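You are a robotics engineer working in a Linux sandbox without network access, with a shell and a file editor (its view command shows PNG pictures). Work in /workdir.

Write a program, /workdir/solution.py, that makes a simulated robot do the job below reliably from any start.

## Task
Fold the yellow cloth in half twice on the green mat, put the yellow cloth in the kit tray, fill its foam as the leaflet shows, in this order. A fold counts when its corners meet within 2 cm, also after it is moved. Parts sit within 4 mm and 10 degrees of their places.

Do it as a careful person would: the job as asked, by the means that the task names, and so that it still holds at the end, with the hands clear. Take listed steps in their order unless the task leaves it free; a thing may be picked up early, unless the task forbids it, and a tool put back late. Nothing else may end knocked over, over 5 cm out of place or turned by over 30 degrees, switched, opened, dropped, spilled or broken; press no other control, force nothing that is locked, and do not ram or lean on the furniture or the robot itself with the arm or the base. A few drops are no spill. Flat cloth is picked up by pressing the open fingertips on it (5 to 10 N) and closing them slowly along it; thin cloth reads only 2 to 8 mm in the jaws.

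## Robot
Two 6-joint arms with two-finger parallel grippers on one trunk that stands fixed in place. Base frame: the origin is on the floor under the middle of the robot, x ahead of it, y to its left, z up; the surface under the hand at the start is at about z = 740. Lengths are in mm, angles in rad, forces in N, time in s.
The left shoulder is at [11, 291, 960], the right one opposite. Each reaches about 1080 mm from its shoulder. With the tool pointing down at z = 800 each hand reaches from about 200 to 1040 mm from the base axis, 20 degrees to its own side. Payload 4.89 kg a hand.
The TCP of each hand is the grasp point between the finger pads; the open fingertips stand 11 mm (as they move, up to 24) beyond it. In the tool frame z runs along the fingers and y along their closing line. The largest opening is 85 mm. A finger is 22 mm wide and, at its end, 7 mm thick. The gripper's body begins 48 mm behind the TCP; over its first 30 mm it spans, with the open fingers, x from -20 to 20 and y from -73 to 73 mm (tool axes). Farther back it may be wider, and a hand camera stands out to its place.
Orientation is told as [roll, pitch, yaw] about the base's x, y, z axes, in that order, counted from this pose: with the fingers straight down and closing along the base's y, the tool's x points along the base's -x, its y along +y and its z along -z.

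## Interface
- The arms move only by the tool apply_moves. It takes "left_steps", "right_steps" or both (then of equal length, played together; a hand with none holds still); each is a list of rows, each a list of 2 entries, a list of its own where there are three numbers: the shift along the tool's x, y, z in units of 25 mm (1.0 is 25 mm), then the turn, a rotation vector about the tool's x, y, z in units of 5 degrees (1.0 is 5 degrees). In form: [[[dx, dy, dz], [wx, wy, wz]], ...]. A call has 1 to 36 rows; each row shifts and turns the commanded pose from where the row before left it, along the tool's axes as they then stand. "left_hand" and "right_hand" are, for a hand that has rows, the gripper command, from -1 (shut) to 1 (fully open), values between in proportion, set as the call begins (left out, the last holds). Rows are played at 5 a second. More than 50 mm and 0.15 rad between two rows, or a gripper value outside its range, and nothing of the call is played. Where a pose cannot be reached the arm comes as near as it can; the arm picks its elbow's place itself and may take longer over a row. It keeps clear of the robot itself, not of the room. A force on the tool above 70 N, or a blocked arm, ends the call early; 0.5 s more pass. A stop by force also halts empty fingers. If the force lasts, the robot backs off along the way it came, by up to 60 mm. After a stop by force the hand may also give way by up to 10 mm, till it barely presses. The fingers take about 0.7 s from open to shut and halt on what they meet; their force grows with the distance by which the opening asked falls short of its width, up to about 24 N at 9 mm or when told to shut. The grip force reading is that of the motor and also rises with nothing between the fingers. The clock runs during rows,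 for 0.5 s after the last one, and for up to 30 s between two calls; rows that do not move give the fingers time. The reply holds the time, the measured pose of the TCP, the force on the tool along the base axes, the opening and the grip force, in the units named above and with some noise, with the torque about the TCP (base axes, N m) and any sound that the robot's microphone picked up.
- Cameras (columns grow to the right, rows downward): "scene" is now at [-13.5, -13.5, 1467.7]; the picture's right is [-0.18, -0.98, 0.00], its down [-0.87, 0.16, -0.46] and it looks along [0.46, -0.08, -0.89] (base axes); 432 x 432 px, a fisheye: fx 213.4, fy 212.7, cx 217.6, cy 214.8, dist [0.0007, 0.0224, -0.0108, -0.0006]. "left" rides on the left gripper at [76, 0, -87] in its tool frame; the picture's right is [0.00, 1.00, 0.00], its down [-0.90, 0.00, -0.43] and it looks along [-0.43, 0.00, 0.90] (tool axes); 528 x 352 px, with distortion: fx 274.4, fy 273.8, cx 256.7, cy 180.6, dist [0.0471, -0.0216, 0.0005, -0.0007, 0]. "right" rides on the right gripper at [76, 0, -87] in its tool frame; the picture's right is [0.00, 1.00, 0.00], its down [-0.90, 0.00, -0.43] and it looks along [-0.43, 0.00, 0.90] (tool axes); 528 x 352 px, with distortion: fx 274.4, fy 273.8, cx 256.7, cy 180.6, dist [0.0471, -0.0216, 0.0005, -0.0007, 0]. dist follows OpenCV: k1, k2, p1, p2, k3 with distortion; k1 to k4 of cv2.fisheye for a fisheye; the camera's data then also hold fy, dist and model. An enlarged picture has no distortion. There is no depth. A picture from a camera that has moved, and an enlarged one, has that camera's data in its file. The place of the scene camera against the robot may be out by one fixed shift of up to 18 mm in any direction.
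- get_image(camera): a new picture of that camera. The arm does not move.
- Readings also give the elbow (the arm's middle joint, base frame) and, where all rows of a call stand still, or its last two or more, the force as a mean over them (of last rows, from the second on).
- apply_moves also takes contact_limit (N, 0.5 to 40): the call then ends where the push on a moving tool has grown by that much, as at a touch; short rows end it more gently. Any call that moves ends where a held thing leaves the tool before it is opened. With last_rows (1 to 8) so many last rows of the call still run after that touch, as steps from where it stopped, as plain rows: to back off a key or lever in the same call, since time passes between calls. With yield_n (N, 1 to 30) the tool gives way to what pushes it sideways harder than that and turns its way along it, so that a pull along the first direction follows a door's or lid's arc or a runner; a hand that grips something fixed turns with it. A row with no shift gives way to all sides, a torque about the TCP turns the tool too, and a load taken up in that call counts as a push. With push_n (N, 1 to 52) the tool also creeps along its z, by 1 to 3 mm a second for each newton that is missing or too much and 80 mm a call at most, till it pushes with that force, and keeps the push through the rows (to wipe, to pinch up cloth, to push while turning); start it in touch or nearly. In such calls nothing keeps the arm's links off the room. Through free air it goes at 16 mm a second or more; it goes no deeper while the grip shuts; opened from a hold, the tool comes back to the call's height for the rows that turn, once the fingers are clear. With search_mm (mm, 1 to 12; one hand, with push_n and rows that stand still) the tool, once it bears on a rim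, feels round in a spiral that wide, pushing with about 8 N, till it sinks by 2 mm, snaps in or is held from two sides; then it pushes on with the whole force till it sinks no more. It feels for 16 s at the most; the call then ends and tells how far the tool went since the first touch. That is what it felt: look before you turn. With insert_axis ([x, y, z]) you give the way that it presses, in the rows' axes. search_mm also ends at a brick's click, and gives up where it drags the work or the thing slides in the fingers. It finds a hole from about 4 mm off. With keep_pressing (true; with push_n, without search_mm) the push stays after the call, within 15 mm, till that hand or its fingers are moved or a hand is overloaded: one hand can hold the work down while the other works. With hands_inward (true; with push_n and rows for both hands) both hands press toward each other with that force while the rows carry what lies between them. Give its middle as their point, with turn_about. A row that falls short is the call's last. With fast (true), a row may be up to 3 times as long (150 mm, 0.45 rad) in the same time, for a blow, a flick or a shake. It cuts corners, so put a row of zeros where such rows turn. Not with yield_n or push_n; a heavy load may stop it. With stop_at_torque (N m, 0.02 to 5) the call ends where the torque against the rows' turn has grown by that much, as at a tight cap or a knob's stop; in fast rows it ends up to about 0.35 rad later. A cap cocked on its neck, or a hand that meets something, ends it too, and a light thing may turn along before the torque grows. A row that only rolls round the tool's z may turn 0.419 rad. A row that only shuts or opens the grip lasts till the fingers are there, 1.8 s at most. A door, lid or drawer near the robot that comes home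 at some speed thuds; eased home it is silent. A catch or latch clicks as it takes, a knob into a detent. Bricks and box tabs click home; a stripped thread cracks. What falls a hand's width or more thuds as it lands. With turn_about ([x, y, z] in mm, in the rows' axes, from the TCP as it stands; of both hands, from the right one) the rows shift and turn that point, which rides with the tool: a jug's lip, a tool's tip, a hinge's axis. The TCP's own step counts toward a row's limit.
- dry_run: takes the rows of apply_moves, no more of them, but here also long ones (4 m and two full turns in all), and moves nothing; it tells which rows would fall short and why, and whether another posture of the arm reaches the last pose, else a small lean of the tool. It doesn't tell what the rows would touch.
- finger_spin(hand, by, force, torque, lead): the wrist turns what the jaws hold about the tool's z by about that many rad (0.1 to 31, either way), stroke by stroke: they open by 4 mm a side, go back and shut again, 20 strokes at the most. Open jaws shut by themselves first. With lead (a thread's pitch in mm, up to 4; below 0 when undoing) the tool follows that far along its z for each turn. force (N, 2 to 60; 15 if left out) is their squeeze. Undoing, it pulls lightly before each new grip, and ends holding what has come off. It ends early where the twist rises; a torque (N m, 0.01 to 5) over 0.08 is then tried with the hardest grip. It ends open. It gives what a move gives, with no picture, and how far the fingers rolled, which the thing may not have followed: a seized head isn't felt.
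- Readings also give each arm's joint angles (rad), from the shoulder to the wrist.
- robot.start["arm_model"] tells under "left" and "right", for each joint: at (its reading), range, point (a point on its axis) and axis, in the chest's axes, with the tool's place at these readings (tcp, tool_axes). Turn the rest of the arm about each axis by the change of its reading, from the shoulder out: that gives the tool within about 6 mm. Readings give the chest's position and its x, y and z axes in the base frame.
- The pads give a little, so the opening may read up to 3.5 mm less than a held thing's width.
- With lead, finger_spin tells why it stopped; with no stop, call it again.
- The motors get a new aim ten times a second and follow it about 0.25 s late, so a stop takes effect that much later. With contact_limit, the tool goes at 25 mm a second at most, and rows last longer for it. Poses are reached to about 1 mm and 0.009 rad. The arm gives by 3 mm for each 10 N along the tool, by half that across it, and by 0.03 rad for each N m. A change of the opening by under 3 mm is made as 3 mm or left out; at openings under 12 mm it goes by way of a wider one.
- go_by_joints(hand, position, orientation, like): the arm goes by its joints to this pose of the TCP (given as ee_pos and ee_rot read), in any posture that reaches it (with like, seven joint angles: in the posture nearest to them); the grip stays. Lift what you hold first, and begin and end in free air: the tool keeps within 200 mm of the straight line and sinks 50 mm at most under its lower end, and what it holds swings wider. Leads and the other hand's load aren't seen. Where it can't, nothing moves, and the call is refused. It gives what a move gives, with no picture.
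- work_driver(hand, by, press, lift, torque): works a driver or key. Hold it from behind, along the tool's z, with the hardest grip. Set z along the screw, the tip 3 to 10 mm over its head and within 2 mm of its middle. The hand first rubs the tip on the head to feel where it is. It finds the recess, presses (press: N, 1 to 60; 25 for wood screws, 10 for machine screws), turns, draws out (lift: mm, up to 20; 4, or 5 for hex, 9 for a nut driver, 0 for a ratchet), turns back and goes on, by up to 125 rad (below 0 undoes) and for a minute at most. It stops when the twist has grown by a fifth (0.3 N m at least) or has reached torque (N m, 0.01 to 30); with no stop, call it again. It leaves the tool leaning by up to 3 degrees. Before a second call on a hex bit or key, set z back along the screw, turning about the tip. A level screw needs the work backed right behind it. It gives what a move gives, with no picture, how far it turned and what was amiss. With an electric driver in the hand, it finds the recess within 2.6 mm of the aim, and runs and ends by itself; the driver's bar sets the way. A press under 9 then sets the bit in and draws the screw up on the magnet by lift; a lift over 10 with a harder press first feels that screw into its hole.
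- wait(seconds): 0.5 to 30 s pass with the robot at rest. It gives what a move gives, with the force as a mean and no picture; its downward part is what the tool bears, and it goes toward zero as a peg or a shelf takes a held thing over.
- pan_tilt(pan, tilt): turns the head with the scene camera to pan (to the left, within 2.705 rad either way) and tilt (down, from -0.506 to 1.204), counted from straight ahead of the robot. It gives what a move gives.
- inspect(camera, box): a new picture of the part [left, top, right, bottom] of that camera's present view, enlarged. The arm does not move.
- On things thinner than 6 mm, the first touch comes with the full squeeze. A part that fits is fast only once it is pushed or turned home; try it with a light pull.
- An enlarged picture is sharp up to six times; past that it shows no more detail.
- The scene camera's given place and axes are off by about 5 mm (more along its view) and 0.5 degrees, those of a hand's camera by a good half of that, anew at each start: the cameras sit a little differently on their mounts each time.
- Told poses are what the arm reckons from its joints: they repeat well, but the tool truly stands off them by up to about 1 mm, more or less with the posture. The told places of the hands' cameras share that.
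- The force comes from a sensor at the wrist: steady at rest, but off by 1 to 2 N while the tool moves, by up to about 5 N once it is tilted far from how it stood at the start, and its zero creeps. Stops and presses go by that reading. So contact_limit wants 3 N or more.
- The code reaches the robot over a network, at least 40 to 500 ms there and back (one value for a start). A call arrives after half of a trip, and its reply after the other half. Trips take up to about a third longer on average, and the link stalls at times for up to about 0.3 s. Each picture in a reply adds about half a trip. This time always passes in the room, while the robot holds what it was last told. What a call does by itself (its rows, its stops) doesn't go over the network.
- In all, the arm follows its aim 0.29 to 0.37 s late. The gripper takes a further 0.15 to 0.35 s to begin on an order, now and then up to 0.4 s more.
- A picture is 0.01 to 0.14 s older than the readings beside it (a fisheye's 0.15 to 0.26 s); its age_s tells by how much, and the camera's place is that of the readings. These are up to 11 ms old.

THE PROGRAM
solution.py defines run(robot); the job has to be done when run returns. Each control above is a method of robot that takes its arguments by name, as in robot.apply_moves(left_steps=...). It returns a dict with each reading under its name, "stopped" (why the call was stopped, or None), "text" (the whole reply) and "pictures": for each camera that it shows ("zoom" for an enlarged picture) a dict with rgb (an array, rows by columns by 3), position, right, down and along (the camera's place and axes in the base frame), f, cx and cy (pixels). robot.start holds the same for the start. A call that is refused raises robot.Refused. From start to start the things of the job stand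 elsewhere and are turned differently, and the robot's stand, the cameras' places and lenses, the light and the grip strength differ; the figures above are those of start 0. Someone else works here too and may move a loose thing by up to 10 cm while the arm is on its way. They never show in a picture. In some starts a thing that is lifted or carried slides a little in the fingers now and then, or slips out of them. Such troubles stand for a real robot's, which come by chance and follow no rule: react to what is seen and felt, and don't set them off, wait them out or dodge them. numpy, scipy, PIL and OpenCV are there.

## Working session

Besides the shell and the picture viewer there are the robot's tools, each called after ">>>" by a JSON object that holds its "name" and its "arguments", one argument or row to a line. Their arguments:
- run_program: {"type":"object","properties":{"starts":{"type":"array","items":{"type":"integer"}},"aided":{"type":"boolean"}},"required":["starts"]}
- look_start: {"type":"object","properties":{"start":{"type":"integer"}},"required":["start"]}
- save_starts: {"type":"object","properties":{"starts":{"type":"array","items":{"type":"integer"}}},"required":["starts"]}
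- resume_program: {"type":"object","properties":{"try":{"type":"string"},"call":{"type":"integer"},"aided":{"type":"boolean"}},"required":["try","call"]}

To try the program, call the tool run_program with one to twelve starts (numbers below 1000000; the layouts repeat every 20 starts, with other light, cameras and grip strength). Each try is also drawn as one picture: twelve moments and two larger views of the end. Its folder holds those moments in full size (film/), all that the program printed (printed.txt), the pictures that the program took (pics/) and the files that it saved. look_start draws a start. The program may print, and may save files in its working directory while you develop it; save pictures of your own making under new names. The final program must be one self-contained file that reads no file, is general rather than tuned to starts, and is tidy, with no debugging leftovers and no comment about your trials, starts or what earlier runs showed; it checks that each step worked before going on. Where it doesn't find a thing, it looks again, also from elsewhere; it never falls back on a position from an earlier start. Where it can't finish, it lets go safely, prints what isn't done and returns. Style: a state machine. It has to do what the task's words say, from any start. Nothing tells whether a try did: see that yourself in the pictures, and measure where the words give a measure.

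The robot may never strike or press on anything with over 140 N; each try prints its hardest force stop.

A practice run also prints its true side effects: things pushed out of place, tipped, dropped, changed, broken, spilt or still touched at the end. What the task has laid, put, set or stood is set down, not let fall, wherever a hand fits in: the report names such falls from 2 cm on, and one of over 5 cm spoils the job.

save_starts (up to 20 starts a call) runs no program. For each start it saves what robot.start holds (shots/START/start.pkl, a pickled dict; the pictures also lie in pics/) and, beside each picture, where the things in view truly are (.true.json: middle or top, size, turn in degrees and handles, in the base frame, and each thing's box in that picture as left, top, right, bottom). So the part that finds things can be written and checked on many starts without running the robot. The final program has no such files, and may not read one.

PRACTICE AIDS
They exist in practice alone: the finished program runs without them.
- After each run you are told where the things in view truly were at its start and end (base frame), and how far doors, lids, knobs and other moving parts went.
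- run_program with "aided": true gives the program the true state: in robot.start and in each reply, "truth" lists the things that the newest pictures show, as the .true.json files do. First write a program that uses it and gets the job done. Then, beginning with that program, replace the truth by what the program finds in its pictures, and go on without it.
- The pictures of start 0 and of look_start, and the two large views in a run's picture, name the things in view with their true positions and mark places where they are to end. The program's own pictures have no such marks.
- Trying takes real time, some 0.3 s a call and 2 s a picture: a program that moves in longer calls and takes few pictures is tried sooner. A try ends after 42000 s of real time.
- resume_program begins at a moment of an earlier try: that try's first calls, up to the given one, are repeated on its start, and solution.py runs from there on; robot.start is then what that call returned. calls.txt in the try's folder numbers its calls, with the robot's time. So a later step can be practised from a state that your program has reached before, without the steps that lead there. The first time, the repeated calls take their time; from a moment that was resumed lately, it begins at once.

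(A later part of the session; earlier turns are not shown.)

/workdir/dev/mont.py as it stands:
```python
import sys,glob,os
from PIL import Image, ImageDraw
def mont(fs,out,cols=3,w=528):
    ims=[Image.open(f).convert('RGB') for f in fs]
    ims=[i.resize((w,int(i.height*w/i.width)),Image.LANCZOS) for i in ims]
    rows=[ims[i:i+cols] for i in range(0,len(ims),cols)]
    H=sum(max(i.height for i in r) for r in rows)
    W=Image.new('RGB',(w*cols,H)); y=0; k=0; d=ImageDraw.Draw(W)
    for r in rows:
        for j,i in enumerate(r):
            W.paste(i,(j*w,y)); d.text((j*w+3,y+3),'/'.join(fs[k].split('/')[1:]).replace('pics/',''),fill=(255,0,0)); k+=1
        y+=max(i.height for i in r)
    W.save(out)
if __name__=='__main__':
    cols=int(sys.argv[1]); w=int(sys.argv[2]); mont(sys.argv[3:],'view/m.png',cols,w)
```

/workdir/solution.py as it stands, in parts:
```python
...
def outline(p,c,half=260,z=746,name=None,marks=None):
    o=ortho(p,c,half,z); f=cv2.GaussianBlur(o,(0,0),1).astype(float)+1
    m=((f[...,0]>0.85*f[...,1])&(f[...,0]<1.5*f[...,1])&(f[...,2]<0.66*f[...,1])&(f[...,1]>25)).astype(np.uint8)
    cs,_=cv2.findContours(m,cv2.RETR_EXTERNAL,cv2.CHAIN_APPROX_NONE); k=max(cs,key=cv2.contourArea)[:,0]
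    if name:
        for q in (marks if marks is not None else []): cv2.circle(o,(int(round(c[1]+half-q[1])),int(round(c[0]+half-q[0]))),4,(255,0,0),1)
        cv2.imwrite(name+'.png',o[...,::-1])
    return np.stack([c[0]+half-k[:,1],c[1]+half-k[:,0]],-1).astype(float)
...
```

View /workdir/view/m.png

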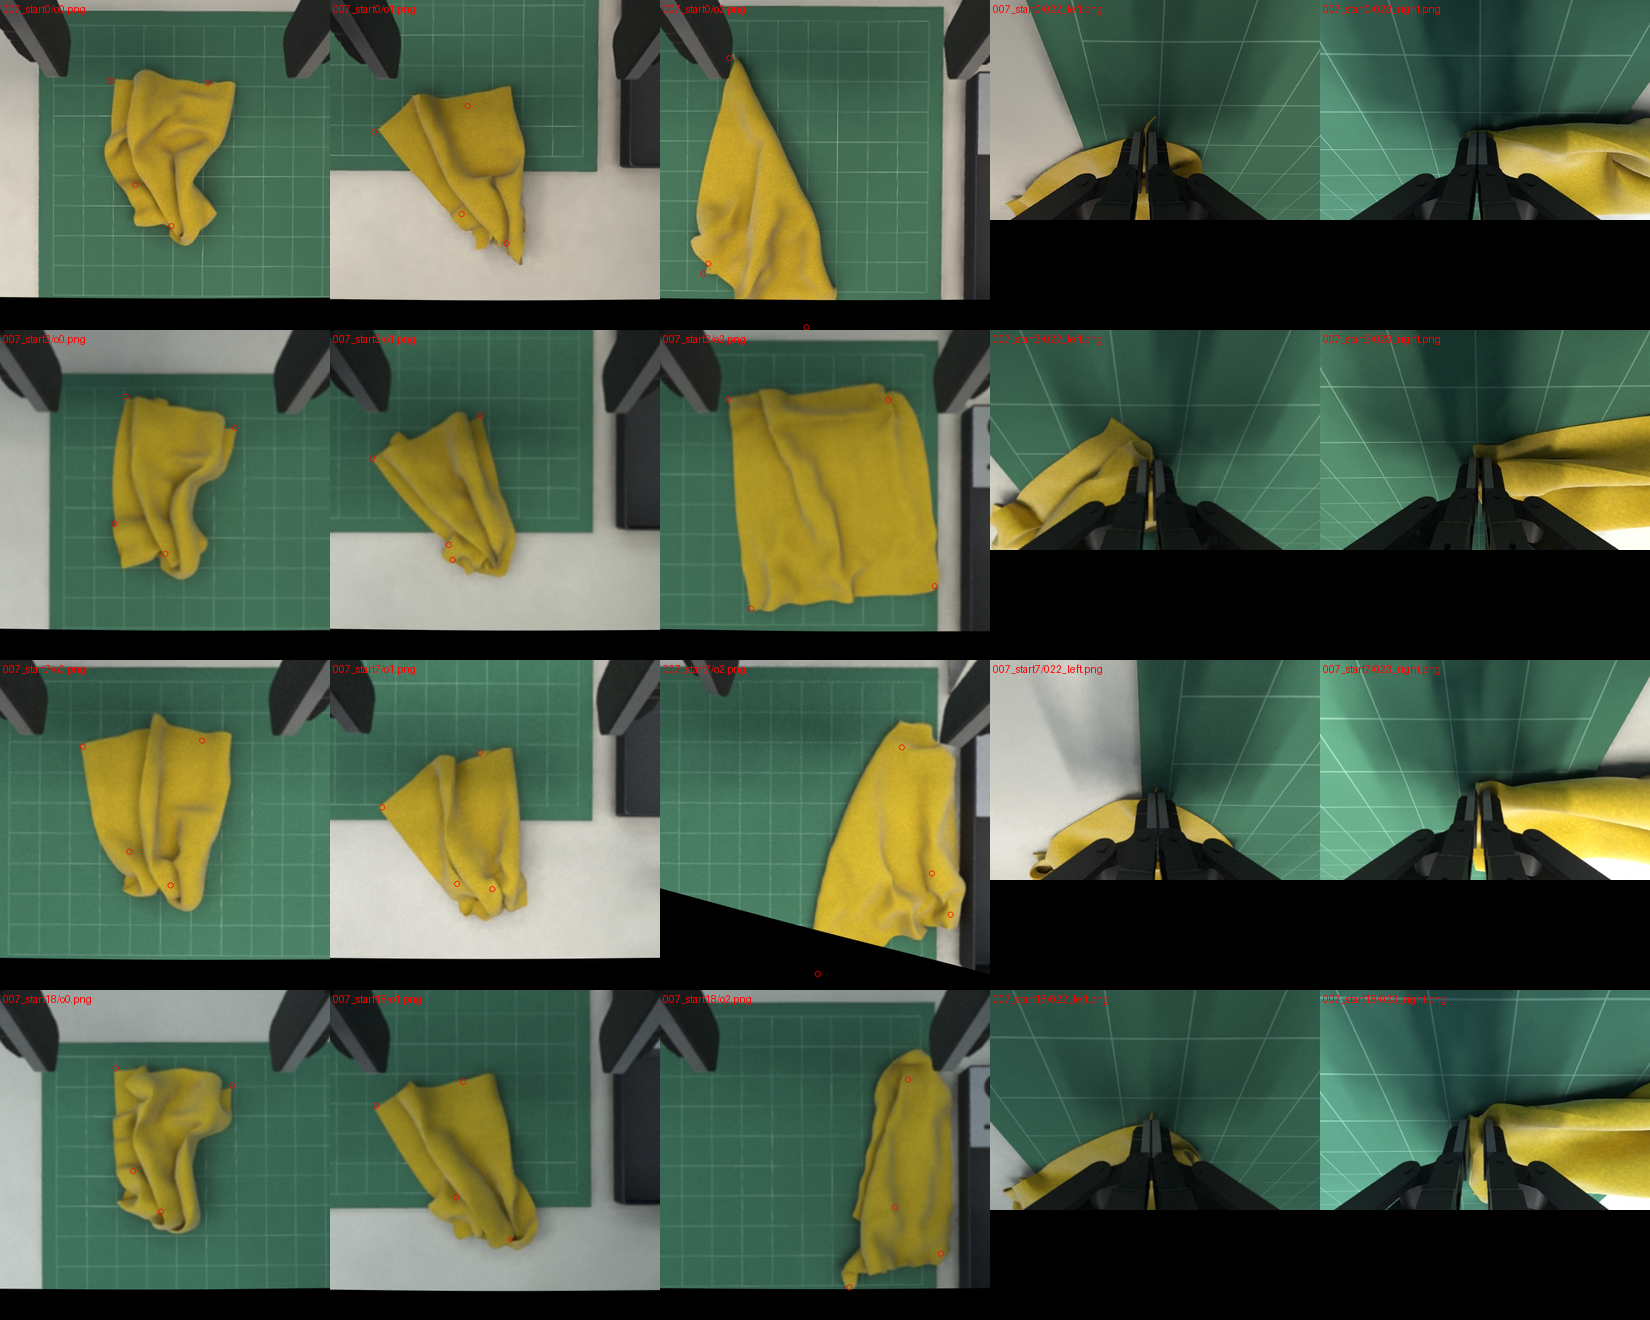

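```bash
cd /workdir && mkdir -p src && cat > src/10_core.py <<'EOF'
import cv2
import numpy as np
from scipy.optimize import least_squares
from scipy.spatial.transform import Rotation

HANDS = ("left", "right")
SIDE = {"left": 1.0, "right": -1.0}
UP = np.array([0.0, 0.0, 1.0])
TOOL_DOWN = np.diag([-1.0, 1.0, -1.0])
FULL_OPEN = 85.0
TIP = 24.0              # shut fingertips beyond the TCP
ROW_TIME = 0.2
MAX_ROWS = 36


class StepFailed(Exception):
    """A step cannot be completed."""


# ---------------------------------------------------------------- geometry

def vec(*values):
    return np.array(values, float)


def at(point, z):
    return vec(point[0], point[1], z)


def norm(v):
    return float(np.linalg.norm(v))


def unit(v):
    return np.asarray(v, float) / max(norm(v), 1e-9)


def heading(degrees):
    return vec(np.cos(np.radians(degrees)), np.sin(np.radians(degrees)))


def bearing(v):
    return float(np.degrees(np.arctan2(v[1], v[0])))


def left_of(v):
    return vec(-v[1], v[0])


def wrap(angle, period=360.0):
    return (angle + period / 2) % period - period / 2


def tool(yaw=0.0, pitch=0.0):
    """Tool axes; with no yaw the hand camera is on the robot's side of the fingers."""
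    return Rotation.from_euler("yz", [pitch, yaw], degrees=True).as_matrix() @ TOOL_DOWN


def leaned(axes, toward, degrees):
    """Tool axes with the wrist leaned over in a level direction."""
    return Rotation.from_rotvec(at(left_of(unit(toward)), 0) * np.radians(degrees)).as_matrix() @ axes


# ------------------------------------------------------------------ motion

class Arms:
    """Moves given in the base frame, turned into the robot's rows."""

    def __init__(self, robot):
        self.robot = robot
        self.reading = robot.start

    def position(self, hand):
        return vec(*self.reading[hand + "_ee_pos"])

    def axes(self, hand):
        return Rotation.from_euler("xyz", self.reading[hand + "_ee_rot"]).as_matrix() @ TOOL_DOWN

    def yaw(self, hand):
        return bearing(-self.axes(hand)[:2, 0])

    def width(self, hand):
        return self.reading[hand + "_width"]

    def force(self, hand):
        return vec(*self.reading.get(hand + "_mean force", self.reading[hand + "_contact_force"]))

    def rows(self, paths, speed, turn_rate):
        """Rows along the hands' lists of (position, axes), eased in and out; None keeps a value."""
        poses = {}
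        for hand, path in paths.items():
            poses[hand] = [(self.position(hand), self.axes(hand))]
            for position, axes in path:
                last = poses[hand][-1]
                poses[hand].append((last[0] if position is None else position,
                                    last[1] if axes is None else axes))
        turns = {hand: [Rotation.from_matrix(a[1].T @ b[1]).as_rotvec() for a, b in zip(way, way[1:])]
                 for hand, way in poses.items()}
        spans = np.max([[max(norm(b[0] - a[0]) / speed, np.degrees(norm(turn)) / turn_rate, 1e-4)
                         for a, b, turn in zip(way, way[1:], turns[hand])]
                        for hand, way in poses.items()], axis=0)
        ends = np.concatenate([[0.0], np.cumsum(spans)])
        count = 1
        while True:
            pace = np.minimum(1.0, 0.4 * np.minimum(np.arange(count) + 1, count - np.arange(count)))
            if pace.sum() * ROW_TIME >= ends[-1]:
                break
            count += 1
        marks = np.interp(np.cumsum(pace) / pace.sum() * ends[-1], ends, np.arange(len(ends)))
        rows = {}
        for hand, way in poses.items():
            position, axes = way[0]
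            rows[hand] = []
            for mark in marks:
                leg = min(int(mark), len(spans) - 1)
                part = mark - leg
                new_position = way[leg][0] + part * (way[leg + 1][0] - way[leg][0])
                new_axes = way[leg][1] @ Rotation.from_rotvec(part * turns[hand][leg]).as_matrix()
                turn = Rotation.from_matrix(axes.T @ new_axes).as_rotvec(degrees=True)
                rows[hand].append([(axes.T @ (new_position - position) / 25).tolist(), (turn / 5).tolist()])
                position, axes = new_position, new_axes
        return rows

    def play(self, rows, opening=None, **options):
        """Play rows; tell why they were stopped, or None."""
        grips = {} if opening is None else {hand + "_hand": 2 * opening / FULL_OPEN - 1 for hand in rows}
        for first in range(0, len(next(iter(rows.values()))), MAX_ROWS):
            steps = {hand + "_steps": rows[hand][first:first + MAX_ROWS] for hand in rows}
            self.reading = self.robot.apply_moves(**steps, **grips, **options)
            if self.reading["stopped"]:
                break
        return self.reading["stopped"]

    def follow(self, paths, speed=230.0, turn_rate=41.0, opening=None, **options):
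        return self.play(self.rows(paths, speed, turn_rate), opening, **options)

    def go(self, hand, position=None, axes=None, **options):
        return self.follow({hand: [(position, axes)]}, **options)

    def shift(self, hands, offset, **options):
        return self.follow({hand: [(self.position(hand) + offset, None)] for hand in hands}, **options)

    def rest(self, hands, rows, opening=None, **options):
        return self.play({hand: [[[0, 0, 0], [0, 0, 0]]] * rows for hand in hands}, opening, **options)


# ----------------------------------------------------------------- cameras

def project(picture, points):
    """Pixels of base-frame points."""
    ray = np.asarray(points, float) - picture["position"]
    depth = ray @ picture["along"]
    ahead = depth > 1
    depth = np.where(ahead, depth, 1.0)
    x, y = ray @ picture["right"] / depth, ray @ picture["down"] / depth
    if picture.get("model") == "fisheye":
        radius = np.hypot(x, y) + 1e-9
        angle = np.arctan(radius)
        gain = angle * np.polyval([*picture["dist"][::-1], 1.0], angle ** 2) / radius
        x, y = x * gain, y * gain
    elif "dist" in picture:
        k1, k2, p1, p2, k3 = picture["dist"]
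        r2 = np.minimum(x * x + y * y, 2.0)
        gain = np.polyval([k3, k2, k1, 1.0], r2)
        x, y = (x * gain + 2 * p1 * x * y + p2 * (r2 + 2 * x * x),
                y * gain + p1 * (r2 + 2 * y * y) + 2 * p2 * x * y)
    column = np.where(ahead, picture["cx"] + picture["f"] * x, -1e4)
    return np.stack([column, picture["cy"] + picture.get("fy", picture["f"]) * y], -1)


class Plan:
    """A picture redrawn to scale on a level plane: rows run along x, columns along y."""

    def __init__(self, picture, centre, half, z, step=1.0):
        self.step = step
        self.origin = np.asarray(centre[:2], float) - half
        line = np.arange(int(2 * half / step) + 1) * step
        grid = np.broadcast_arrays(self.origin[0] + line[:, None], self.origin[1] + line[None, :], z)
        pixels = project(picture, np.stack(grid, -1)).astype(np.float32)
        height, width = picture["rgb"].shape[:2]
        self.seen = ((pixels >= 0) & (pixels <= (width - 1, height - 1))).all(-1)
        self.rgb = cv2.remap(picture["rgb"].astype(np.float32), pixels, None, cv2.INTER_LINEAR)

    def points(self, cells):
        """Base-frame x, y of (column, row) cells."""
        return self.origin + np.asarray(cells, float).reshape(-1, 2)[:, ::-1] * self.step

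    def outlines(self, mask):
        """Outlines of a mask's patches, the largest first."""
        contours, _ = cv2.findContours(mask.astype(np.uint8), cv2.RETR_EXTERNAL, cv2.CHAIN_APPROX_NONE)
        return [self.points(c) for c in sorted(contours, key=cv2.contourArea, reverse=True)]


def area(outline):
    return cv2.contourArea(outline.astype(np.float32))


def centroid(outline):
    moments = cv2.moments(outline.astype(np.float32))
    return vec(moments["m10"], moments["m01"]) / moments["m00"]


def extreme(outline, direction):
    return outline[np.argmax(outline @ direction)]


def channels(rgb, blur=1.0):
    return cv2.split(cv2.GaussianBlur(rgb.astype(np.float32), (0, 0), blur) + 1)


def yellow(rgb):
    r, g, b = channels(rgb)
    return (r > 0.85 * g) & (r < 1.55 * g) & (b < 0.66 * g) & (g > 25)

EOF
cat > dev/wrap.py <<'EOF'

# ---- dev wrapper
import sys as _sys, os as _os, time as _time, pickle as _pickle, traceback as _tb
np.set_printoptions(precision=1,suppress=True,linewidth=200)
_LOG=None; _RES=None
def LOG(*a):
    print(*a,file=_LOG,flush=True)
def RES(*a):
    print(*a,file=_RES,flush=True); LOG('##',*a)
class Spy:
    def __init__(s,r):
        s._r=r; s.start=r.start; s.Refused=r.Refused; s.n=0; s.t0=_time.time(); s.truth={}; s._t(r.start); s.hist=[]; s.time=0
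    def _t(s,r):
        for t in r.get('truth') or []: s.truth[t['name']+('_top' if 'top' in t else '')]=t
    def corners(s):
        return np.array(s.truth['yellow cloth']['own_corners']) if 'yellow cloth' in s.truth else np.zeros((0,3))
    def __getattr__(s,name):
        def call(**kw):
            st=[f.name for f in _tb.extract_stack()[:-1] if f.name not in('play','follow','go','shift','rest','run','_run','<module>','call')][-3:]
            r=getattr(s._r,name)(**kw); s.n+=1; s._t(r); s.time=r.get('time',s.time)
            o={k:(len(v) if k.endswith('steps') else (round(v,2) if isinstance(v,float) else v)) for k,v in kw.items()}
            line=f"{s.n} t={s.time} r={_time.time()-s.t0:.0f} {'>'.join(st)} {name if name!='apply_moves' else ''} {str(o).replace(chr(39),'')}"
            for h in HANDS:
                if h+'_steps' in kw and h+'_ee_pos' in r:
                    line+=f"\n     {h[0]} {r[h+'_ee_pos']} {np.degrees(r[h+'_ee_rot'])} F{r[h+'_contact_force']} w{r[h+'_width']} g{r[h+'_grasp_force']}"
            if r.get('stopped'): line+='\n     STOP '+r['stopped'][:110]
            for l in r['text'].split('\n'):
                if 'sound' in l or 'heard' in l or name=='dry_run': line+='\n     '+l
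            if name=='apply_moves' and r.get('truth') and len(s.corners()): line+=f"\n     C {s.corners().astype(int).tolist()} {s.truth['yellow cloth'].get('lies_open')} {s.truth['yellow cloth'].get('top_z')}"
            LOG(line)
            for p in r.get('pictures',{}).values():
                _pickle.dump(dict(pic=p,truth=dict(s.truth),reading=s.hist[-1] if s.hist else None,where=st),open(f'p{s.n:03d}.pkl','wb'))
            if 'left_ee_pos' in r: s.hist=[{k:v for k,v in r.items() if k!='pictures'}]
            return r
        return call
def SAVE(plan,name,marks=(),marks2=()):
    o=np.clip(plan.rgb,0,255).astype(np.uint8).copy()
    for ms,col in((marks,(255,0,0)),(marks2,(0,0,255))):
        for q in ms: cv2.circle(o,tuple(int(round(v)) for v in ((np.array(q[:2])-plan.origin)/plan.step)[::-1]),4,col,1)
    cv2.imwrite(name+'.png',o[::-1,::-1,::-1])
_run=run
def run(robot):
    global _LOG,_RES,SPY
    _LOG=open('log.txt','w'); _RES=open('res.txt','w'); SPY=Spy(robot); LOG(_os.getcwd())
    _run(SPY)
EOF
cat > dev/c1.py <<'EOF'
MZ=744.; L=250.
def look(a,robot,c,name,z=1060):
    paths={'left':[(at(c+[40,0],z),tool(0,15))]}
    paths['right']=[(vec(560,min(c[1]-330,-250),960),tool(30))]
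    a.follow(paths,opening=85)
    p=robot.get_image(camera='left')['pictures']['left']
    pl=Plan(p,c,200,MZ+2); o=pl.outlines(yellow(pl.rgb))[0]
    SAVE(pl,f'o{SPY.n:03d}_'+name,SPY.corners())
    RES(SPY.n,name,'area',round(area(o)),SPY.corners().astype(int).tolist(),SPY.truth['yellow cloth']['lies_open'],SPY.truth['yellow cloth']['top_z'])
    return o
def pinch(a,grips,opening=35,force=7,high=60,low=8):
    a.follow({h:[(at(p,max(a.position(h)[2]-100,MZ+TIP+high)),R),(at(p,MZ+TIP+high),R),(at(p,MZ+TIP+low),R)] for h,(p,R) in grips.items()},opening=opening)
    a.rest(grips,4,push_n=force)
    a.rest(grips,6,opening=0,push_n=force)
    a.shift(grips,UP*12,speed=60)
    RES('   pinch',[(a.width(h),a.reading[h+'_grasp_force']) for h in grips])
    return all(a.width(h)>0.8 for h in grips)
def release(a,hands,opening=35):
    a.rest(hands,3,opening=opening); a.shift(hands,UP*70,speed=120)
def drag(a,o,to):
    tip=extreme(o,vec(-1,0)); g=o[o[:,0]<tip[0]+70].mean(0)+[8,0]
    pinch(a,{'left':(g,tool(0))},opening=60)
    d=to-centroid(o)
    a.follow({'left':[(at(g,785),None),(at(g+[d[0]*.3,d[1]],785),None),(at(g+d,785),None),(at(g+d,778),None)]},speed=140)
    release(a,['left'],60)
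    return to
def spread(a,o,u,home,inset,fan=45):
    b=bearing(u); c=centroid(o)
    pts=sorted([extreme(o,heading(b+s*fan)) for s in(1,-1)],key=lambda p:-p[1]); grips={}
    for h,p in zip(HANDS,pts):
        near=o[np.linalg.norm(o-p,axis=1)<45]; inw=unit(centroid(cv2.convexHull(near.astype(np.float32))[:,0])-p)
        grips[h]=(p+inw*inset,tool(-SIDE[h]*np.clip(abs(bearing(inw)),30,150)))
    if not pinch(a,grips):
        release(a,HANDS); return c
    gap=norm(grips['left'][0]-grips['right'][0])/2; x=home[0]-125; y=home[1]
    a.follow({h:[(at(grips[h][0],900),None),(vec(x-20,y+SIDE[h]*gap,1070),tool(-90*SIDE[h]))] for h in HANDS})
    a.follow({h:[(vec(x-20,y+SIDE[h]*135,1070),None)] for h in HANDS},speed=20,contact_limit=3)
    gap=(a.position('left')[1]-a.position('right')[1])/2; RES('   gap',2*gap,a.force('left'),a.force('right'),a.width('left'),a.width('right'))
    gap-=2
    path=[(x-30,1020),(x+10,960),(x+160,830),(x+225,790),(x+240,778)]
    a.follow({h:[(vec(px,y+SIDE[h]*gap,z),tool(-SIDE[h]*(90+9*k))) for k,(px,z) in enumerate(path,1)] for h in HANDS},speed=150)
    release(a,HANDS)
    return home
def flatten(a,robot,n=3):
    mat=vec(*SPY.truth['kit tray_top']['top'][:2])+[95,370]; home=mat+[-55,-85]
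    o=look(a,robot,vec(*SPY.truth['yellow cloth']['centre'][:2]),'start')
    c=drag(a,o,vec(620,home[1])); o=look(a,robot,c,'dragged')
    m=cv2.moments(o.astype(np.float32)); u=heading(np.degrees(0.5*np.arctan2(2*m['mu11'],m['mu20']-m['mu02'])))
    c=spread(a,o,u,home,24,55); o=look(a,robot,c,'s1')
    for k in range(2,n+1):
        c=spread(a,o,vec(-1,0),home,20); o=look(a,robot,c,f's{k}')
    return o,home
EOF
cat > dev/e4.py <<'EOF'
def run(robot):
    a=Arms(robot); flatten(a,robot)
EOF
cat src/10_core.py dev/c1.py dev/e4.py dev/wrap.py > solution.py
```

```text
(no output)
```

>>> {"name": "run_program", "arguments": {
  "starts": [0,5,7,18],
  "aided": true
}}

```text
start 0: the program ran to its end; ended at 74 s after 35 calls; force stops 0; side effects: none; picture: runs/008_start0/film.png
truly, at the start (base frame, mm): yellow cloth middle [771.0, 245.0, 759.0], its own corners [[745.0, 285.0, 748.0], [690.0, 237.0, 745.0], [881.0, 188.0, 745.0], [884.0, 318.0, 745.0]], 31% lying open; green mat top [775.0, 180.0, 744.0], turned 90.0 degrees; kit tray top [680.0, -190.0, 744.0], turned -90.0 degrees; blue spray bottle middle [791.0, -335.0, 789.0], turned -42.0 degrees; red primer bottle middle [868.0, -366.0, 774.0], turned -27.0 degrees; green wax tube middle [481.0, -212.0, 780.0], turned 6.0 degrees; pocket squeegee middle [609.0, -345.0, 789.0], turned -90.0 degrees; felt block middle [708.0, -438.0, 770.0], turned 129.0 degrees; kit tray middle [730.0, -190.0, 755.0], turned -90.0 degrees
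truly, at the end (base frame, mm): yellow cloth middle [605.0, 110.0, 754.0], its own corners [[572.0, 137.0, 753.0], [516.0, 99.0, 741.0], [714.0, 106.0, 745.0], [699.0, 233.0, 745.0]], 33% lying open; green mat top [775.0, 180.0, 744.0], turned 90.0 degrees; kit tray top [680.0, -190.0, 744.0], turned -90.0 degrees; blue spray bottle middle [791.0, -335.0, 789.0], turned -42.0 degrees; red primer bottle middle [868.0, -366.0, 774.0], turned -27.0 degrees; green wax tube middle [481.0, -212.0, 780.0], turned 6.0 degrees; pocket squeegee middle [609.0, -345.0, 789.0], turned -90.0 degrees; felt block middle [708.0, -438.0, 770.0], turned 129.0 degrees; kit tray middle [730.0, -190.0, 755.0], turned -90.0 degrees

start 5: the program ran to its end; ended at 79 s after 35 calls; force stops 0; side effects: none; picture: runs/008_start5/film.png
truly, at the start (base frame, mm): yellow cloth middle [641.0, 194.0, 760.0], its own corners [[595.0, 226.0, 758.0], [568.0, 159.0, 745.0], [759.0, 144.0, 745.0], [742.0, 298.0, 747.0]], 32% lying open; green mat top [675.0, 180.0, 744.0], turned 90.0 degrees; kit tray top [580.0, -190.0, 744.0], turned -90.0 degrees; blue spray bottle middle [681.0, -410.0, 789.0], turned -118.0 degrees; red primer bottle middle [617.0, -355.0, 774.0], turned 105.0 degrees; green wax tube middle [765.0, -371.0, 780.0], turned 141.0 degrees; pocket squeegee middle [509.0, -345.0, 789.0], turned -90.0 degrees; felt block middle [578.0, -460.0, 770.0], turned -22.0 degrees; kit tray middle [630.0, -190.0, 755.0], turned -90.0 degrees
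truly, at the end (base frame, mm): yellow cloth middle [602.0, 117.0, 758.0], its own corners [[541.0, 117.0, 767.0], [533.0, 118.0, 745.0], [753.0, 117.0, 750.0], [634.0, 252.0, 745.0]], 33% lying open; green mat top [675.0, 180.0, 744.0], turned 90.0 degrees; kit tray top [580.0, -190.0, 744.0], turned -90.0 degrees; blue spray bottle middle [681.0, -410.0, 789.0], turned -118.0 degrees; red primer bottle middle [617.0, -355.0, 774.0], turned 105.0 degrees; green wax tube middle [765.0, -371.0, 780.0], turned 141.0 degrees; pocket squeegee middle [509.0, -345.0, 789.0], turned -90.0 degrees; felt block middle [578.0, -460.0, 770.0], turned -22.0 degrees; kit tray middle [630.0, -190.0, 755.0], turned -90.0 degrees; cleaning kit leaflet middle [919.0, -301.0, 873.0], turned -91.0 degrees

start 7: the program ran to its end; ended at 73 s after 35 calls; force stops 0; side effects: none; picture: runs/008_start7/film.png
truly, at the start (base frame, mm): yellow cloth middle [765.0, 146.0, 757.0], its own corners [[730.0, 194.0, 753.0], [685.0, 139.0, 745.0], [878.0, 97.0, 745.0], [870.0, 256.0, 746.0]], 40% lying open; green mat top [775.0, 130.0, 744.0], turned 90.0 degrees; kit tray top [680.0, -240.0, 744.0], turned -90.0 degrees; blue spray bottle middle [670.0, -499.0, 789.0], turned -94.0 degrees; red primer bottle middle [824.0, -427.0, 774.0], turned 78.0 degrees; green wax tube middle [504.0, -442.0, 780.0], turned 160.0 degrees; pocket squeegee middle [609.0, -395.0, 789.0], turned -90.0 degrees; felt block middle [756.0, -433.0, 770.0], turned 24.0 degrees; kit tray middle [730.0, -240.0, 755.0], turned -90.0 degrees
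truly, at the end (base frame, mm): yellow cloth middle [597.0, 48.0, 755.0], its own corners [[552.0, 87.0, 747.0], [518.0, 50.0, 741.0], [725.0, 35.0, 745.0], [678.0, 170.0, 746.0]], 35% lying open; green mat top [775.0, 130.0, 744.0], turned 90.0 degrees; kit tray top [680.0, -240.0, 744.0], turned -90.0 degrees; blue spray bottle middle [670.0, -499.0, 789.0], turned -94.0 degrees; red primer bottle middle [824.0, -427.0, 774.0], turned 78.0 degrees; green wax tube middle [504.0, -442.0, 780.0], turned 160.0 degrees; pocket squeegee middle [609.0, -395.0, 789.0], turned -90.0 degrees; felt block middle [756.0, -433.0, 770.0], turned 24.0 degrees; kit tray middle [730.0, -240.0, 755.0], turned -90.0 degrees

start 18: the program ran to its end; ended at 104 s after 38 calls; force stops 0; side effects: none; picture: runs/008_start18/film.png
truly, at the start (base frame, mm): yellow cloth middle [769.0, 206.0, 760.0], its own corners [[748.0, 249.0, 751.0], [694.0, 212.0, 745.0], [862.0, 117.0, 746.0], [885.0, 272.0, 745.0]], 29% lying open; green mat top [725.0, 130.0, 744.0], turned 90.0 degrees; kit tray top [630.0, -240.0, 744.0], turned -90.0 degrees; blue spray bottle middle [773.0, -467.0, 789.0], turned -32.0 degrees; red primer bottle middle [655.0, -404.0, 774.0], turned -2.0 degrees; green wax tube middle [609.0, -531.0, 780.0], turned -107.0 degrees; pocket squeegee middle [559.0, -395.0, 789.0], turned -90.0 degrees; felt block middle [771.0, -387.0, 770.0], turned 23.0 degrees; kit tray middle [680.0, -240.0, 755.0], turned -90.0 degrees
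truly, at the end (base frame, mm): yellow cloth middle [649.0, 46.0, 752.0], its own corners [[554.0, 101.0, 774.0], [526.0, -53.0, 745.0], [785.0, -65.0, 746.0], [702.0, 144.0, 745.0]], 54% lying open; green mat top [725.0, 130.0, 744.0], turned 90.0 degrees; kit tray top [630.0, -240.0, 744.0], turned -90.0 degrees; blue spray bottle middle [773.0, -467.0, 789.0], turned -32.0 degrees; red primer bottle middle [655.0, -404.0, 774.0], turned -2.0 degrees; green wax tube middle [609.0, -531.0, 780.0], turned -107.0 degrees; pocket squeegee middle [559.0, -395.0, 789.0], turned -90.0 degrees; felt block middle [771.0, -387.0, 770.0], turned 23.0 degrees; kit tray middle [680.0, -240.0, 755.0], turned -90.0 degrees; cleaning kit leaflet middle [974.0, -383.0, 873.0], turned -89.0 degrees
```

```bash
cd /workdir; head -1 runs/008_start0/log.txt; tail -n 30 runs/008*/res.txt;  python3 dev/mont.py 5 320 runs/008*/o*.png
```

```text
/workdir/runs/008_start0
==> runs/008_start0/res.txt <==
2 start area 27712 [[745, 285, 748], [690, 237, 745], [881, 188, 745], [884, 318, 745]] 0.31 792.0
   pinch [(6.0, 8.5)]
11 dragged area 28318 [[573, 137, 754], [516, 99, 741], [711, 110, 745], [701, 228, 746]] 0.33 787.0
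   pinch [(0.0, 1.5), (10.3, 21.7)]
19 s1 area 29071 [[572, 137, 753], [516, 99, 741], [714, 106, 745], [699, 233, 745]] 0.33 785.0
   pinch [(0.0, 17.6), (0.0, 17.0)]
27 s2 area 29027 [[572, 137, 753], [516, 99, 741], [714, 106, 745], [699, 233, 745]] 0.33 785.0
   pinch [(0.0, 16.8), (0.0, 17.4)]
35 s3 area 29036 [[572, 137, 753], [516, 99, 741], [714, 106, 745], [699, 233, 745]] 0.33 785.0

==> runs/008_start18/res.txt <==
2 start area 24824 [[748, 249, 751], [694, 212, 745], [862, 117, 746], [885, 272, 745]] 0.29 794.0
   pinch [(6.4, 35.5)]
11 dragged area 25757 [[570, 83, 754], [531, 66, 745], [725, 55, 745], [720, 157, 745]] 0.3 796.0
   pinch [(2.9, 5.1), (2.4, 40.1)]
   gap 105.6 [-0.1  0.5 -1. ] [-0.1 -0.2  0.3] 1.6 2.4
22 s1 area 45802 [[552, 86, 747], [529, -30, 746], [787, -65, 746], [705, 142, 745]] 0.52 778.0
   pinch [(2.9, 41.8), (0.8, 0.1)]
30 s2 area 47265 [[550, 96, 766], [524, -50, 745], [785, -65, 746], [704, 142, 745]] 0.54 776.0
   pinch [(3.5, 41.7), (0.0, 15.0)]
38 s3 area 47386 [[554, 101, 774], [526, -53, 745], [785, -65, 746], [702, 144, 745]] 0.54 778.0

==> runs/008_start5/res.txt <==
2 start area 27251 [[595, 226, 758], [568, 159, 745], [759, 144, 745], [742, 298, 747]] 0.32 790.0
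   pinch [(4.8, 19.6)]
11 dragged area 27750 [[557, 113, 766], [531, 113, 745], [749, 121, 745], [634, 250, 745]] 0.32 795.0
   pinch [(0.0, 0.0), (3.2, 8.8)]
19 s1 area 27645 [[555, 115, 764], [531, 112, 745], [755, 120, 745], [634, 250, 745]] 0.32 797.0
   pinch [(0.0, 23.4), (2.6, 28.8)]
27 s2 area 28520 [[535, 115, 769], [527, 112, 746], [753, 116, 746], [634, 252, 745]] 0.33 793.0
   pinch [(0.0, 0.1), (9.9, 21.1)]
35 s3 area 28385 [[541, 117, 767], [533, 118, 745], [753, 117, 750], [634, 252, 745]] 0.33 794.0

==> runs/008_start7/res.txt <==
2 start area 36499 [[730, 194, 753], [685, 139, 745], [878, 97, 745], [870, 256, 746]] 0.4 791.0
   pinch [(5.2, 31.1)]
11 dragged area 29996 [[552, 87, 748], [518, 53, 741], [723, 38, 745], [673, 168, 745]] 0.34 794.0
   pinch [(0.0, 25.3), (2.3, 31.0)]
19 s1 area 31222 [[552, 87, 747], [518, 50, 741], [725, 35, 745], [678, 170, 746]] 0.35 793.0
   pinch [(0.0, 22.1), (0.0, 24.6)]
27 s2 area 31213 [[552, 87, 747], [518, 50, 741], [725, 35, 745], [678, 170, 746]] 0.35 793.0
   pinch [(0.0, 24.7), (0.0, 25.1)]
35 s3 area 31197 [[552, 87, 747], [518, 50, 741], [725, 35, 745], [678, 170, 746]] 0.35 793.0
```

View /workdir/view/m.png

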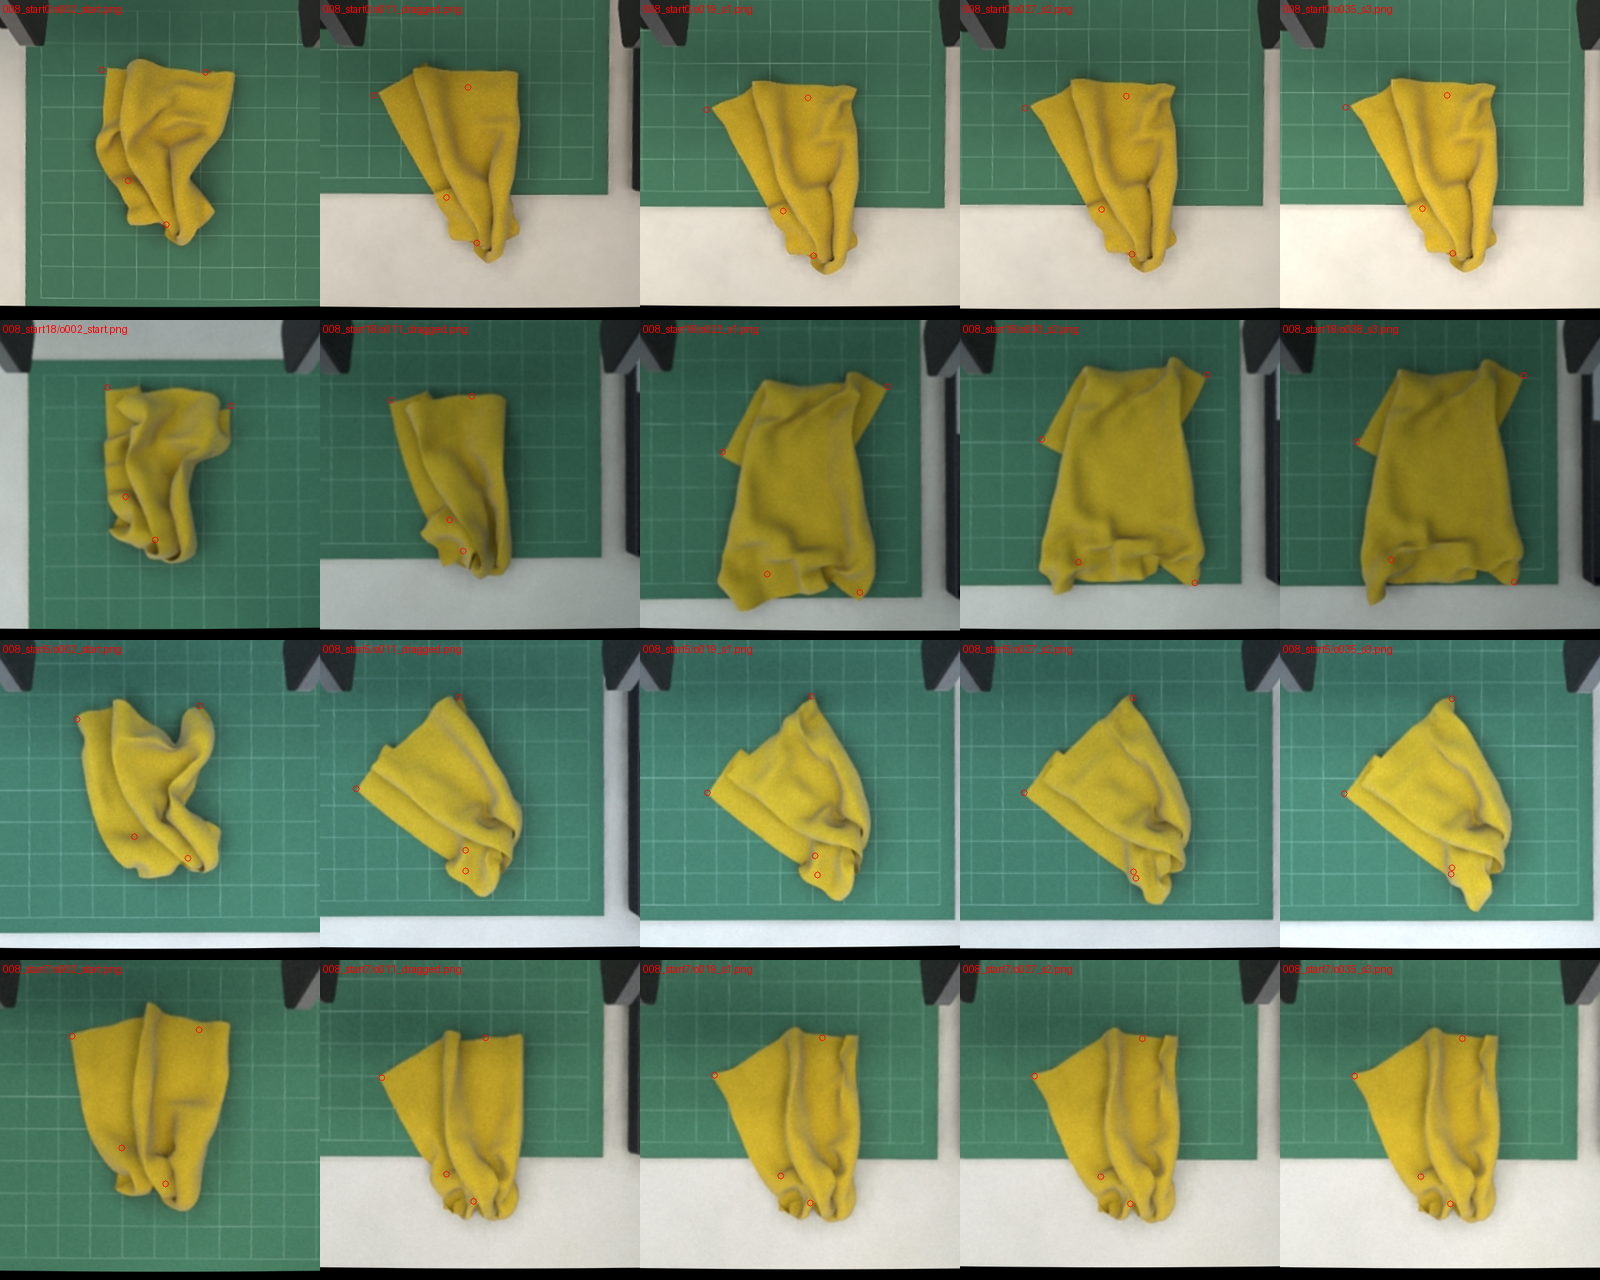

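```bash
cd /workdir && grep -v '^     C' runs/008_start7/log.txt | sed -n '/^12 /,/^17 /p' | cut -c1-200;  grep -v '^     C' runs/008_start18/log.txt | sed -n '/^12 /,/^19 /p' | cut -c1-200
```

```text
12 t=28.2 r=93 flatten>spread>pinch  {left_steps: 19, right_steps: 19, left_hand: -0.18, right_hand: -0.18}
     l [667.5, 147.6, 776.1] [  -0.1    0.  -104.4] F[-0.2, 0.1, 0.3] w35.1 g0.0
     r [709.0, 10.5, 778.4] [ -0.3   0.  139.2] F[-0.1, 0.1, 2.8] w35.6 g0.4
13 t=29.8 r=97 flatten>spread>pinch  {left_steps: 4, right_steps: 4, push_n: 7}
     l [667.7, 147.6, 768.7] [   0.     0.  -104.4] F[-2.0, 0.6, 8.4] w35.1 g1.0
     r [709.0, 10.0, 773.8] [ -0.3   0.  139.2] F[-0.2, 0.3, 0.4] w35.6 g0.1
14 t=33.2 r=107 flatten>spread>pinch  {left_steps: 6, right_steps: 6, left_hand: -1.0, right_hand: -1.0, push_n: 7}
     l [667.8, 147.4, 769.7] [   0.3   -0.1 -104.7] F[-1.0, 0.8, 7.1] w0.0 g25.4
     r [708.6, 10.0, 773.6] [ -0.3   0.  139.2] F[-1.6, -1.1, 7.0] w2.3 g31.4
15 t=34.4 r=111 flatten>spread>pinch  {left_steps: 3, right_steps: 3}
     l [667.5, 147.3, 778.5] [   0.2   -0.1 -104.7] F[0.0, -0.5, -0.4] w0.0 g25.3
     r [708.3, 10.4, 781.2] [ -0.3   0.  139.2] F[0.6, -0.3, -0.8] w2.3 g31.0
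     STOP stopped in row 3 (left hand): the held thing left the tool; the commanded pose is now the measured one
##    pinch [(0.0, 25.3), (2.3, 31.0)]
16 t=36.4 r=115 flatten>spread>release  {left_steps: 3, right_steps: 3, left_hand: -0.18, right_hand: -0.18}
     l [667.5, 147.2, 778.7] [   0.2   -0.1 -104.7] F[0.2, -0.3, -0.4] w34.8 g0.1
     r [708.3, 10.4, 781.3] [ -0.3   0.  139.2] F[0.4, -0.2, -0.1] w35.1 g0.0
17 t=38.2 r=116 flatten>spread>release  {left_steps: 5, right_steps: 5}
12 t=30.6 r=95 flatten>spread>pinch  {left_steps: 21, right_steps: 21, left_hand: -0.18, right_hand: -0.18}
     l [704.4, 135.9, 775.9] [   0.     0.  -118.6] F[-0.1, 0.7, -0.2] w35.2 g0.1
     r [707.9, 34.1, 776.7] [  0.   -0.1 131. ] F[0.1, 0.0, 0.1] w35.5 g0.1
13 t=32.5 r=101 flatten>spread>pinch  {left_steps: 4, right_steps: 4, push_n: 7}
     l [705.2, 135.8, 768.6] [   0.4    0.  -118.6] F[-0.4, 1.0, 7.3] w35.5 g1.6
     r [707.9, 34.1, 769.5] [ -0.3  -0.1 131. ] F[-1.6, -0.5, 8.5] w36.0 g1.5
14 t=39.6 r=133 flatten>spread>pinch  {left_steps: 6, right_steps: 6, left_hand: -1.0, right_hand: -1.0, push_n: 7}
     l [705.9, 135.1, 770.1] [   0.3    0.  -118.4] F[1.0, -1.3, 7.0] w3.2 g4.8
     r [708.2, 34.7, 770.8] [ -0.6  -0.3 131.1] F[1.0, 1.9, 6.9] w2.4 g39.6
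15 t=41.3 r=141 flatten>spread>pinch  {left_steps: 3, right_steps: 3}
     l [704.5, 135.5, 778.2] [  -0.1    0.  -118.4] F[0.5, -2.0, -0.8] w2.9 g5.1
     r [707.3, 34.9, 779.4] [ -0.3  -0.4 131.1] F[-0.9, 2.9, 0.1] w2.4 g40.1
##    pinch [(2.9, 5.1), (2.4, 40.1)]
16 t=44.4 r=152 _run_code>flatten>spread  {left_steps: 10, right_steps: 10}
     l [523.6, 99.3, 1069.6] [ -0.1  -0.6 -90. ] F[1.2, 1.1, -0.8] w1.6 g41.5
     r [525.3, -5.8, 1069.6] [-0.1  0.  90. ] F[-1.4, -0.4, 0.3] w2.4 g40.0
17 t=45.9 r=157 _run_code>flatten>spread  {left_steps: 23, right_steps: 23, contact_limit: 3}
     l [523.5, 99.6, 1069.4] [  0.   -0.4 -90.1] F[-0.1, 0.5, -1.0] w1.6 g41.5
     r [524.9, -6.0, 1070.0] [ 0.   0.1 90. ] F[-0.1, -0.2, 0.3] w2.4 g39.3
     STOP stopped in row 3 (right hand): the force on the tool changed by as much as was asked; the commanded pose now l
##    gap 105.6 [-0.1  0.5 -1. ] [-0.1 -0.2  0.3] 1.6 2.4
18 t=50.2 r=173 _run_code>flatten>spread  {left_steps: 16, right_steps: 16}
     l [786.0, 96.3, 778.6] [  -0.2    0.1 -135.1] F[-0.5, 0.3, 0.4] w1.6 g42.3
     r [785.0, -7.7, 778.2] [  0.2   0.  134.8] F[-0.8, 0.1, 0.7] w2.4 g39.5
19 t=52.3 r=179 flatten>spread>release  {left_steps: 3, right_steps: 3, left_hand: -0.18, right_hand: -0.18}
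```

```bash
cd /workdir && cat > dev/e5.py <<'EOF'
def run(robot):
    a=Arms(robot)
    # variant: (closing dir angle relative to the bisector, inset along bisector, opening, force)
    VAR=[(0,22,30,7),(45,25,30,7),(90,28,30,7),(90,35,40,7),(0,15,40,7),(45,20,40,7),(0,30,40,7),(45,32,30,7),(45,25,30,4),(0,22,30,4),(45,25,20,7),(0,20,20,7),(45,25,30,10),(90,28,30,10)]
    for k in range(0,len(VAR),2):
        C=SPY.corners(); o=look(a,robot,C.mean(0)[:2],f'v{k}'); C=SPY.corners(); grips={}; inws={}
        for h,i,v in(('left',0,VAR[k]),('right',1,VAR[k+1])):
            p=C[i][:2]; inw=unit(C.mean(0)[:2]-p); inws[h]=inw
            yaw=bearing(inw)-SIDE[h]*(90-v[0])
            grips[h]=(p+inw*v[1],tool(yaw))
        for (h,(p,R)),v in zip(grips.items(),VAR[k:k+2]):
            a.follow({h:[(at(p,850),R),(at(p,774),R)]},opening=v[2])
        a.rest(grips,4,push_n=v[3]); a.rest(grips,6,opening=0,push_n=v[3])
        w0={h:(a.width(h),a.reading[h+'_grasp_force'],a.position(h)[2]) for h in HANDS}
        for h in HANDS: a.shift([h],UP*35+at(inws[h]*10,0),speed=60)
        for h,i,v in(('left',0,VAR[k]),('right',1,VAR[k+1])):
            z=robot.inspect(camera=h,box=[160,110,360,270])['pictures']['zoom']; cv2.imwrite(f'z{k:02d}{h}.png',z['rgb'][...,::-1])
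            RES(v,w0[h],a.width(h),a.reading[h+'_grasp_force'],'corner in tool',a.axes(h).T@(SPY.corners()[i]-a.position(h)))
        a.follow({h:[(at(grips[h][0]-inws[h]*6,772),None)] for h in HANDS},speed=60)
        release(a,HANDS,40)
EOF
cat src/10_core.py dev/c1.py dev/e5.py dev/wrap.py > solution.py
```

```text
(no output)
```

>>> {"name": "resume_program", "arguments": {
  "try": "runs/007_start3",
  "call": 27,
  "aided": true
}}

```text
start 3: the program ran to its end; ended at 269 s after 91 calls; force stops 0; side effects: none; picture: runs/009_start3/film.png
truly, at the start (base frame, mm): yellow cloth middle [759.0, 264.0, 759.0], its own corners [[721.0, 332.0, 761.0], [681.0, 264.0, 745.0], [849.0, 171.0, 746.0], [891.0, 317.0, 745.0]], 32% lying open; green mat top [725.0, 180.0, 744.0], turned 90.0 degrees; kit tray top [630.0, -190.0, 744.0], turned -90.0 degrees; blue spray bottle middle [647.0, -431.0, 789.0], turned -131.0 degrees; red primer bottle middle [664.0, -379.0, 774.0], turned -6.0 degrees; green wax tube middle [808.0, -374.0, 780.0], turned 58.0 degrees; pocket squeegee middle [559.0, -345.0, 789.0], turned -90.0 degrees; felt block middle [470.0, -422.0, 770.0], turned -134.0 degrees; kit tray middle [680.0, -190.0, 755.0], turned -90.0 degrees
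truly, at the end (base frame, mm): yellow cloth middle [687.0, 78.0, 748.0], its own corners [[594.0, 179.0, 748.0], [570.0, -83.0, 743.0], [841.0, -10.0, 745.0], [803.0, 232.0, 745.0]], 83% lying open; green mat top [725.0, 180.0, 744.0], turned 90.0 degrees; kit tray top [630.0, -197.0, 744.0], turned -88.0 degrees; blue spray bottle middle [647.0, -431.0, 789.0], turned -131.0 degrees; red primer bottle middle [664.0, -379.0, 774.0], turned -6.0 degrees; green wax tube middle [808.0, -374.0, 780.0], turned 58.0 degrees; pocket squeegee middle [559.0, -345.0, 789.0], turned -90.0 degrees; felt block middle [470.0, -422.0, 770.0], turned -134.0 degrees; kit tray middle [680.0, -195.0, 755.0], turned -88.0 degrees; cleaning kit leaflet middle [984.0, -285.0, 873.0], turned -90.0 degrees
```

```bash
cd /workdir; d=$(ls -d runs/009*); grep -v area $d/res.txt | sed 's/np.float64//';  python3 dev/mont.py 6 270 $d/z*.png $(ls $d/o*png | sed -n '2p;4p;6p;7p')
```

```text
(0, 22, 30, 7) (2.4, 4.3, (769.4)) 0.0 30.6 corner in tool [ -0.9 -27.3  54.8]
(45, 25, 30, 7) (0.0, 30.2, (769.3)) 0.0 30.9 corner in tool [30.1 25.1 58.9]
(90, 28, 30, 7) (3.6, 11.6, (769.7)) 3.1 11.5 corner in tool [30.5  8.7 24.7]
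(90, 35, 40, 7) (1.9, 38.0, (769.4)) 1.9 37.6 corner in tool [34.   0.  16.9]
(0, 15, 40, 7) (0.0, 27.5, (769.9)) 0.0 27.1 corner in tool [ 13.  -21.4  47.5]
(45, 20, 40, 7) (4.3, 5.8, (769.4)) 2.4 38.0 corner in tool [17.1 -0.1 28. ]
(0, 30, 40, 7) (0.7, 37.4, (770.4)) 0.7 37.8 corner in tool [13.4 -1.  41.5]
(45, 32, 30, 7) (0.0, 30.8, (769.4)) 0.0 30.3 corner in tool [26.4 39.4 60.7]
(45, 25, 30, 4) (1.9, 7.9, (771.2)) 1.9 7.2 corner in tool [19.9 -2.5 59.6]
(0, 22, 30, 4) (2.9, 7.1, (769.6)) 2.9 6.7 corner in tool [-9.3  5.3 34.8]
(45, 25, 20, 7) (4.1, 11.9, (772.9)) 2.4 5.3 corner in tool [ 25.4 -23.2  59.1]
(0, 20, 20, 7) (2.9, 7.5, (769.3)) 2.4 6.1 corner in tool [-2.9 15.7 34.8]
(45, 25, 30, 10) (2.9, 4.8, (770.5)) 2.4 4.0 corner in tool [ 25.9 -23.3  56.3]
(90, 28, 30, 10) (0.0, 1.9, (769.1)) 0.0 1.3 corner in tool [41.5 -0.5 53.8]
```

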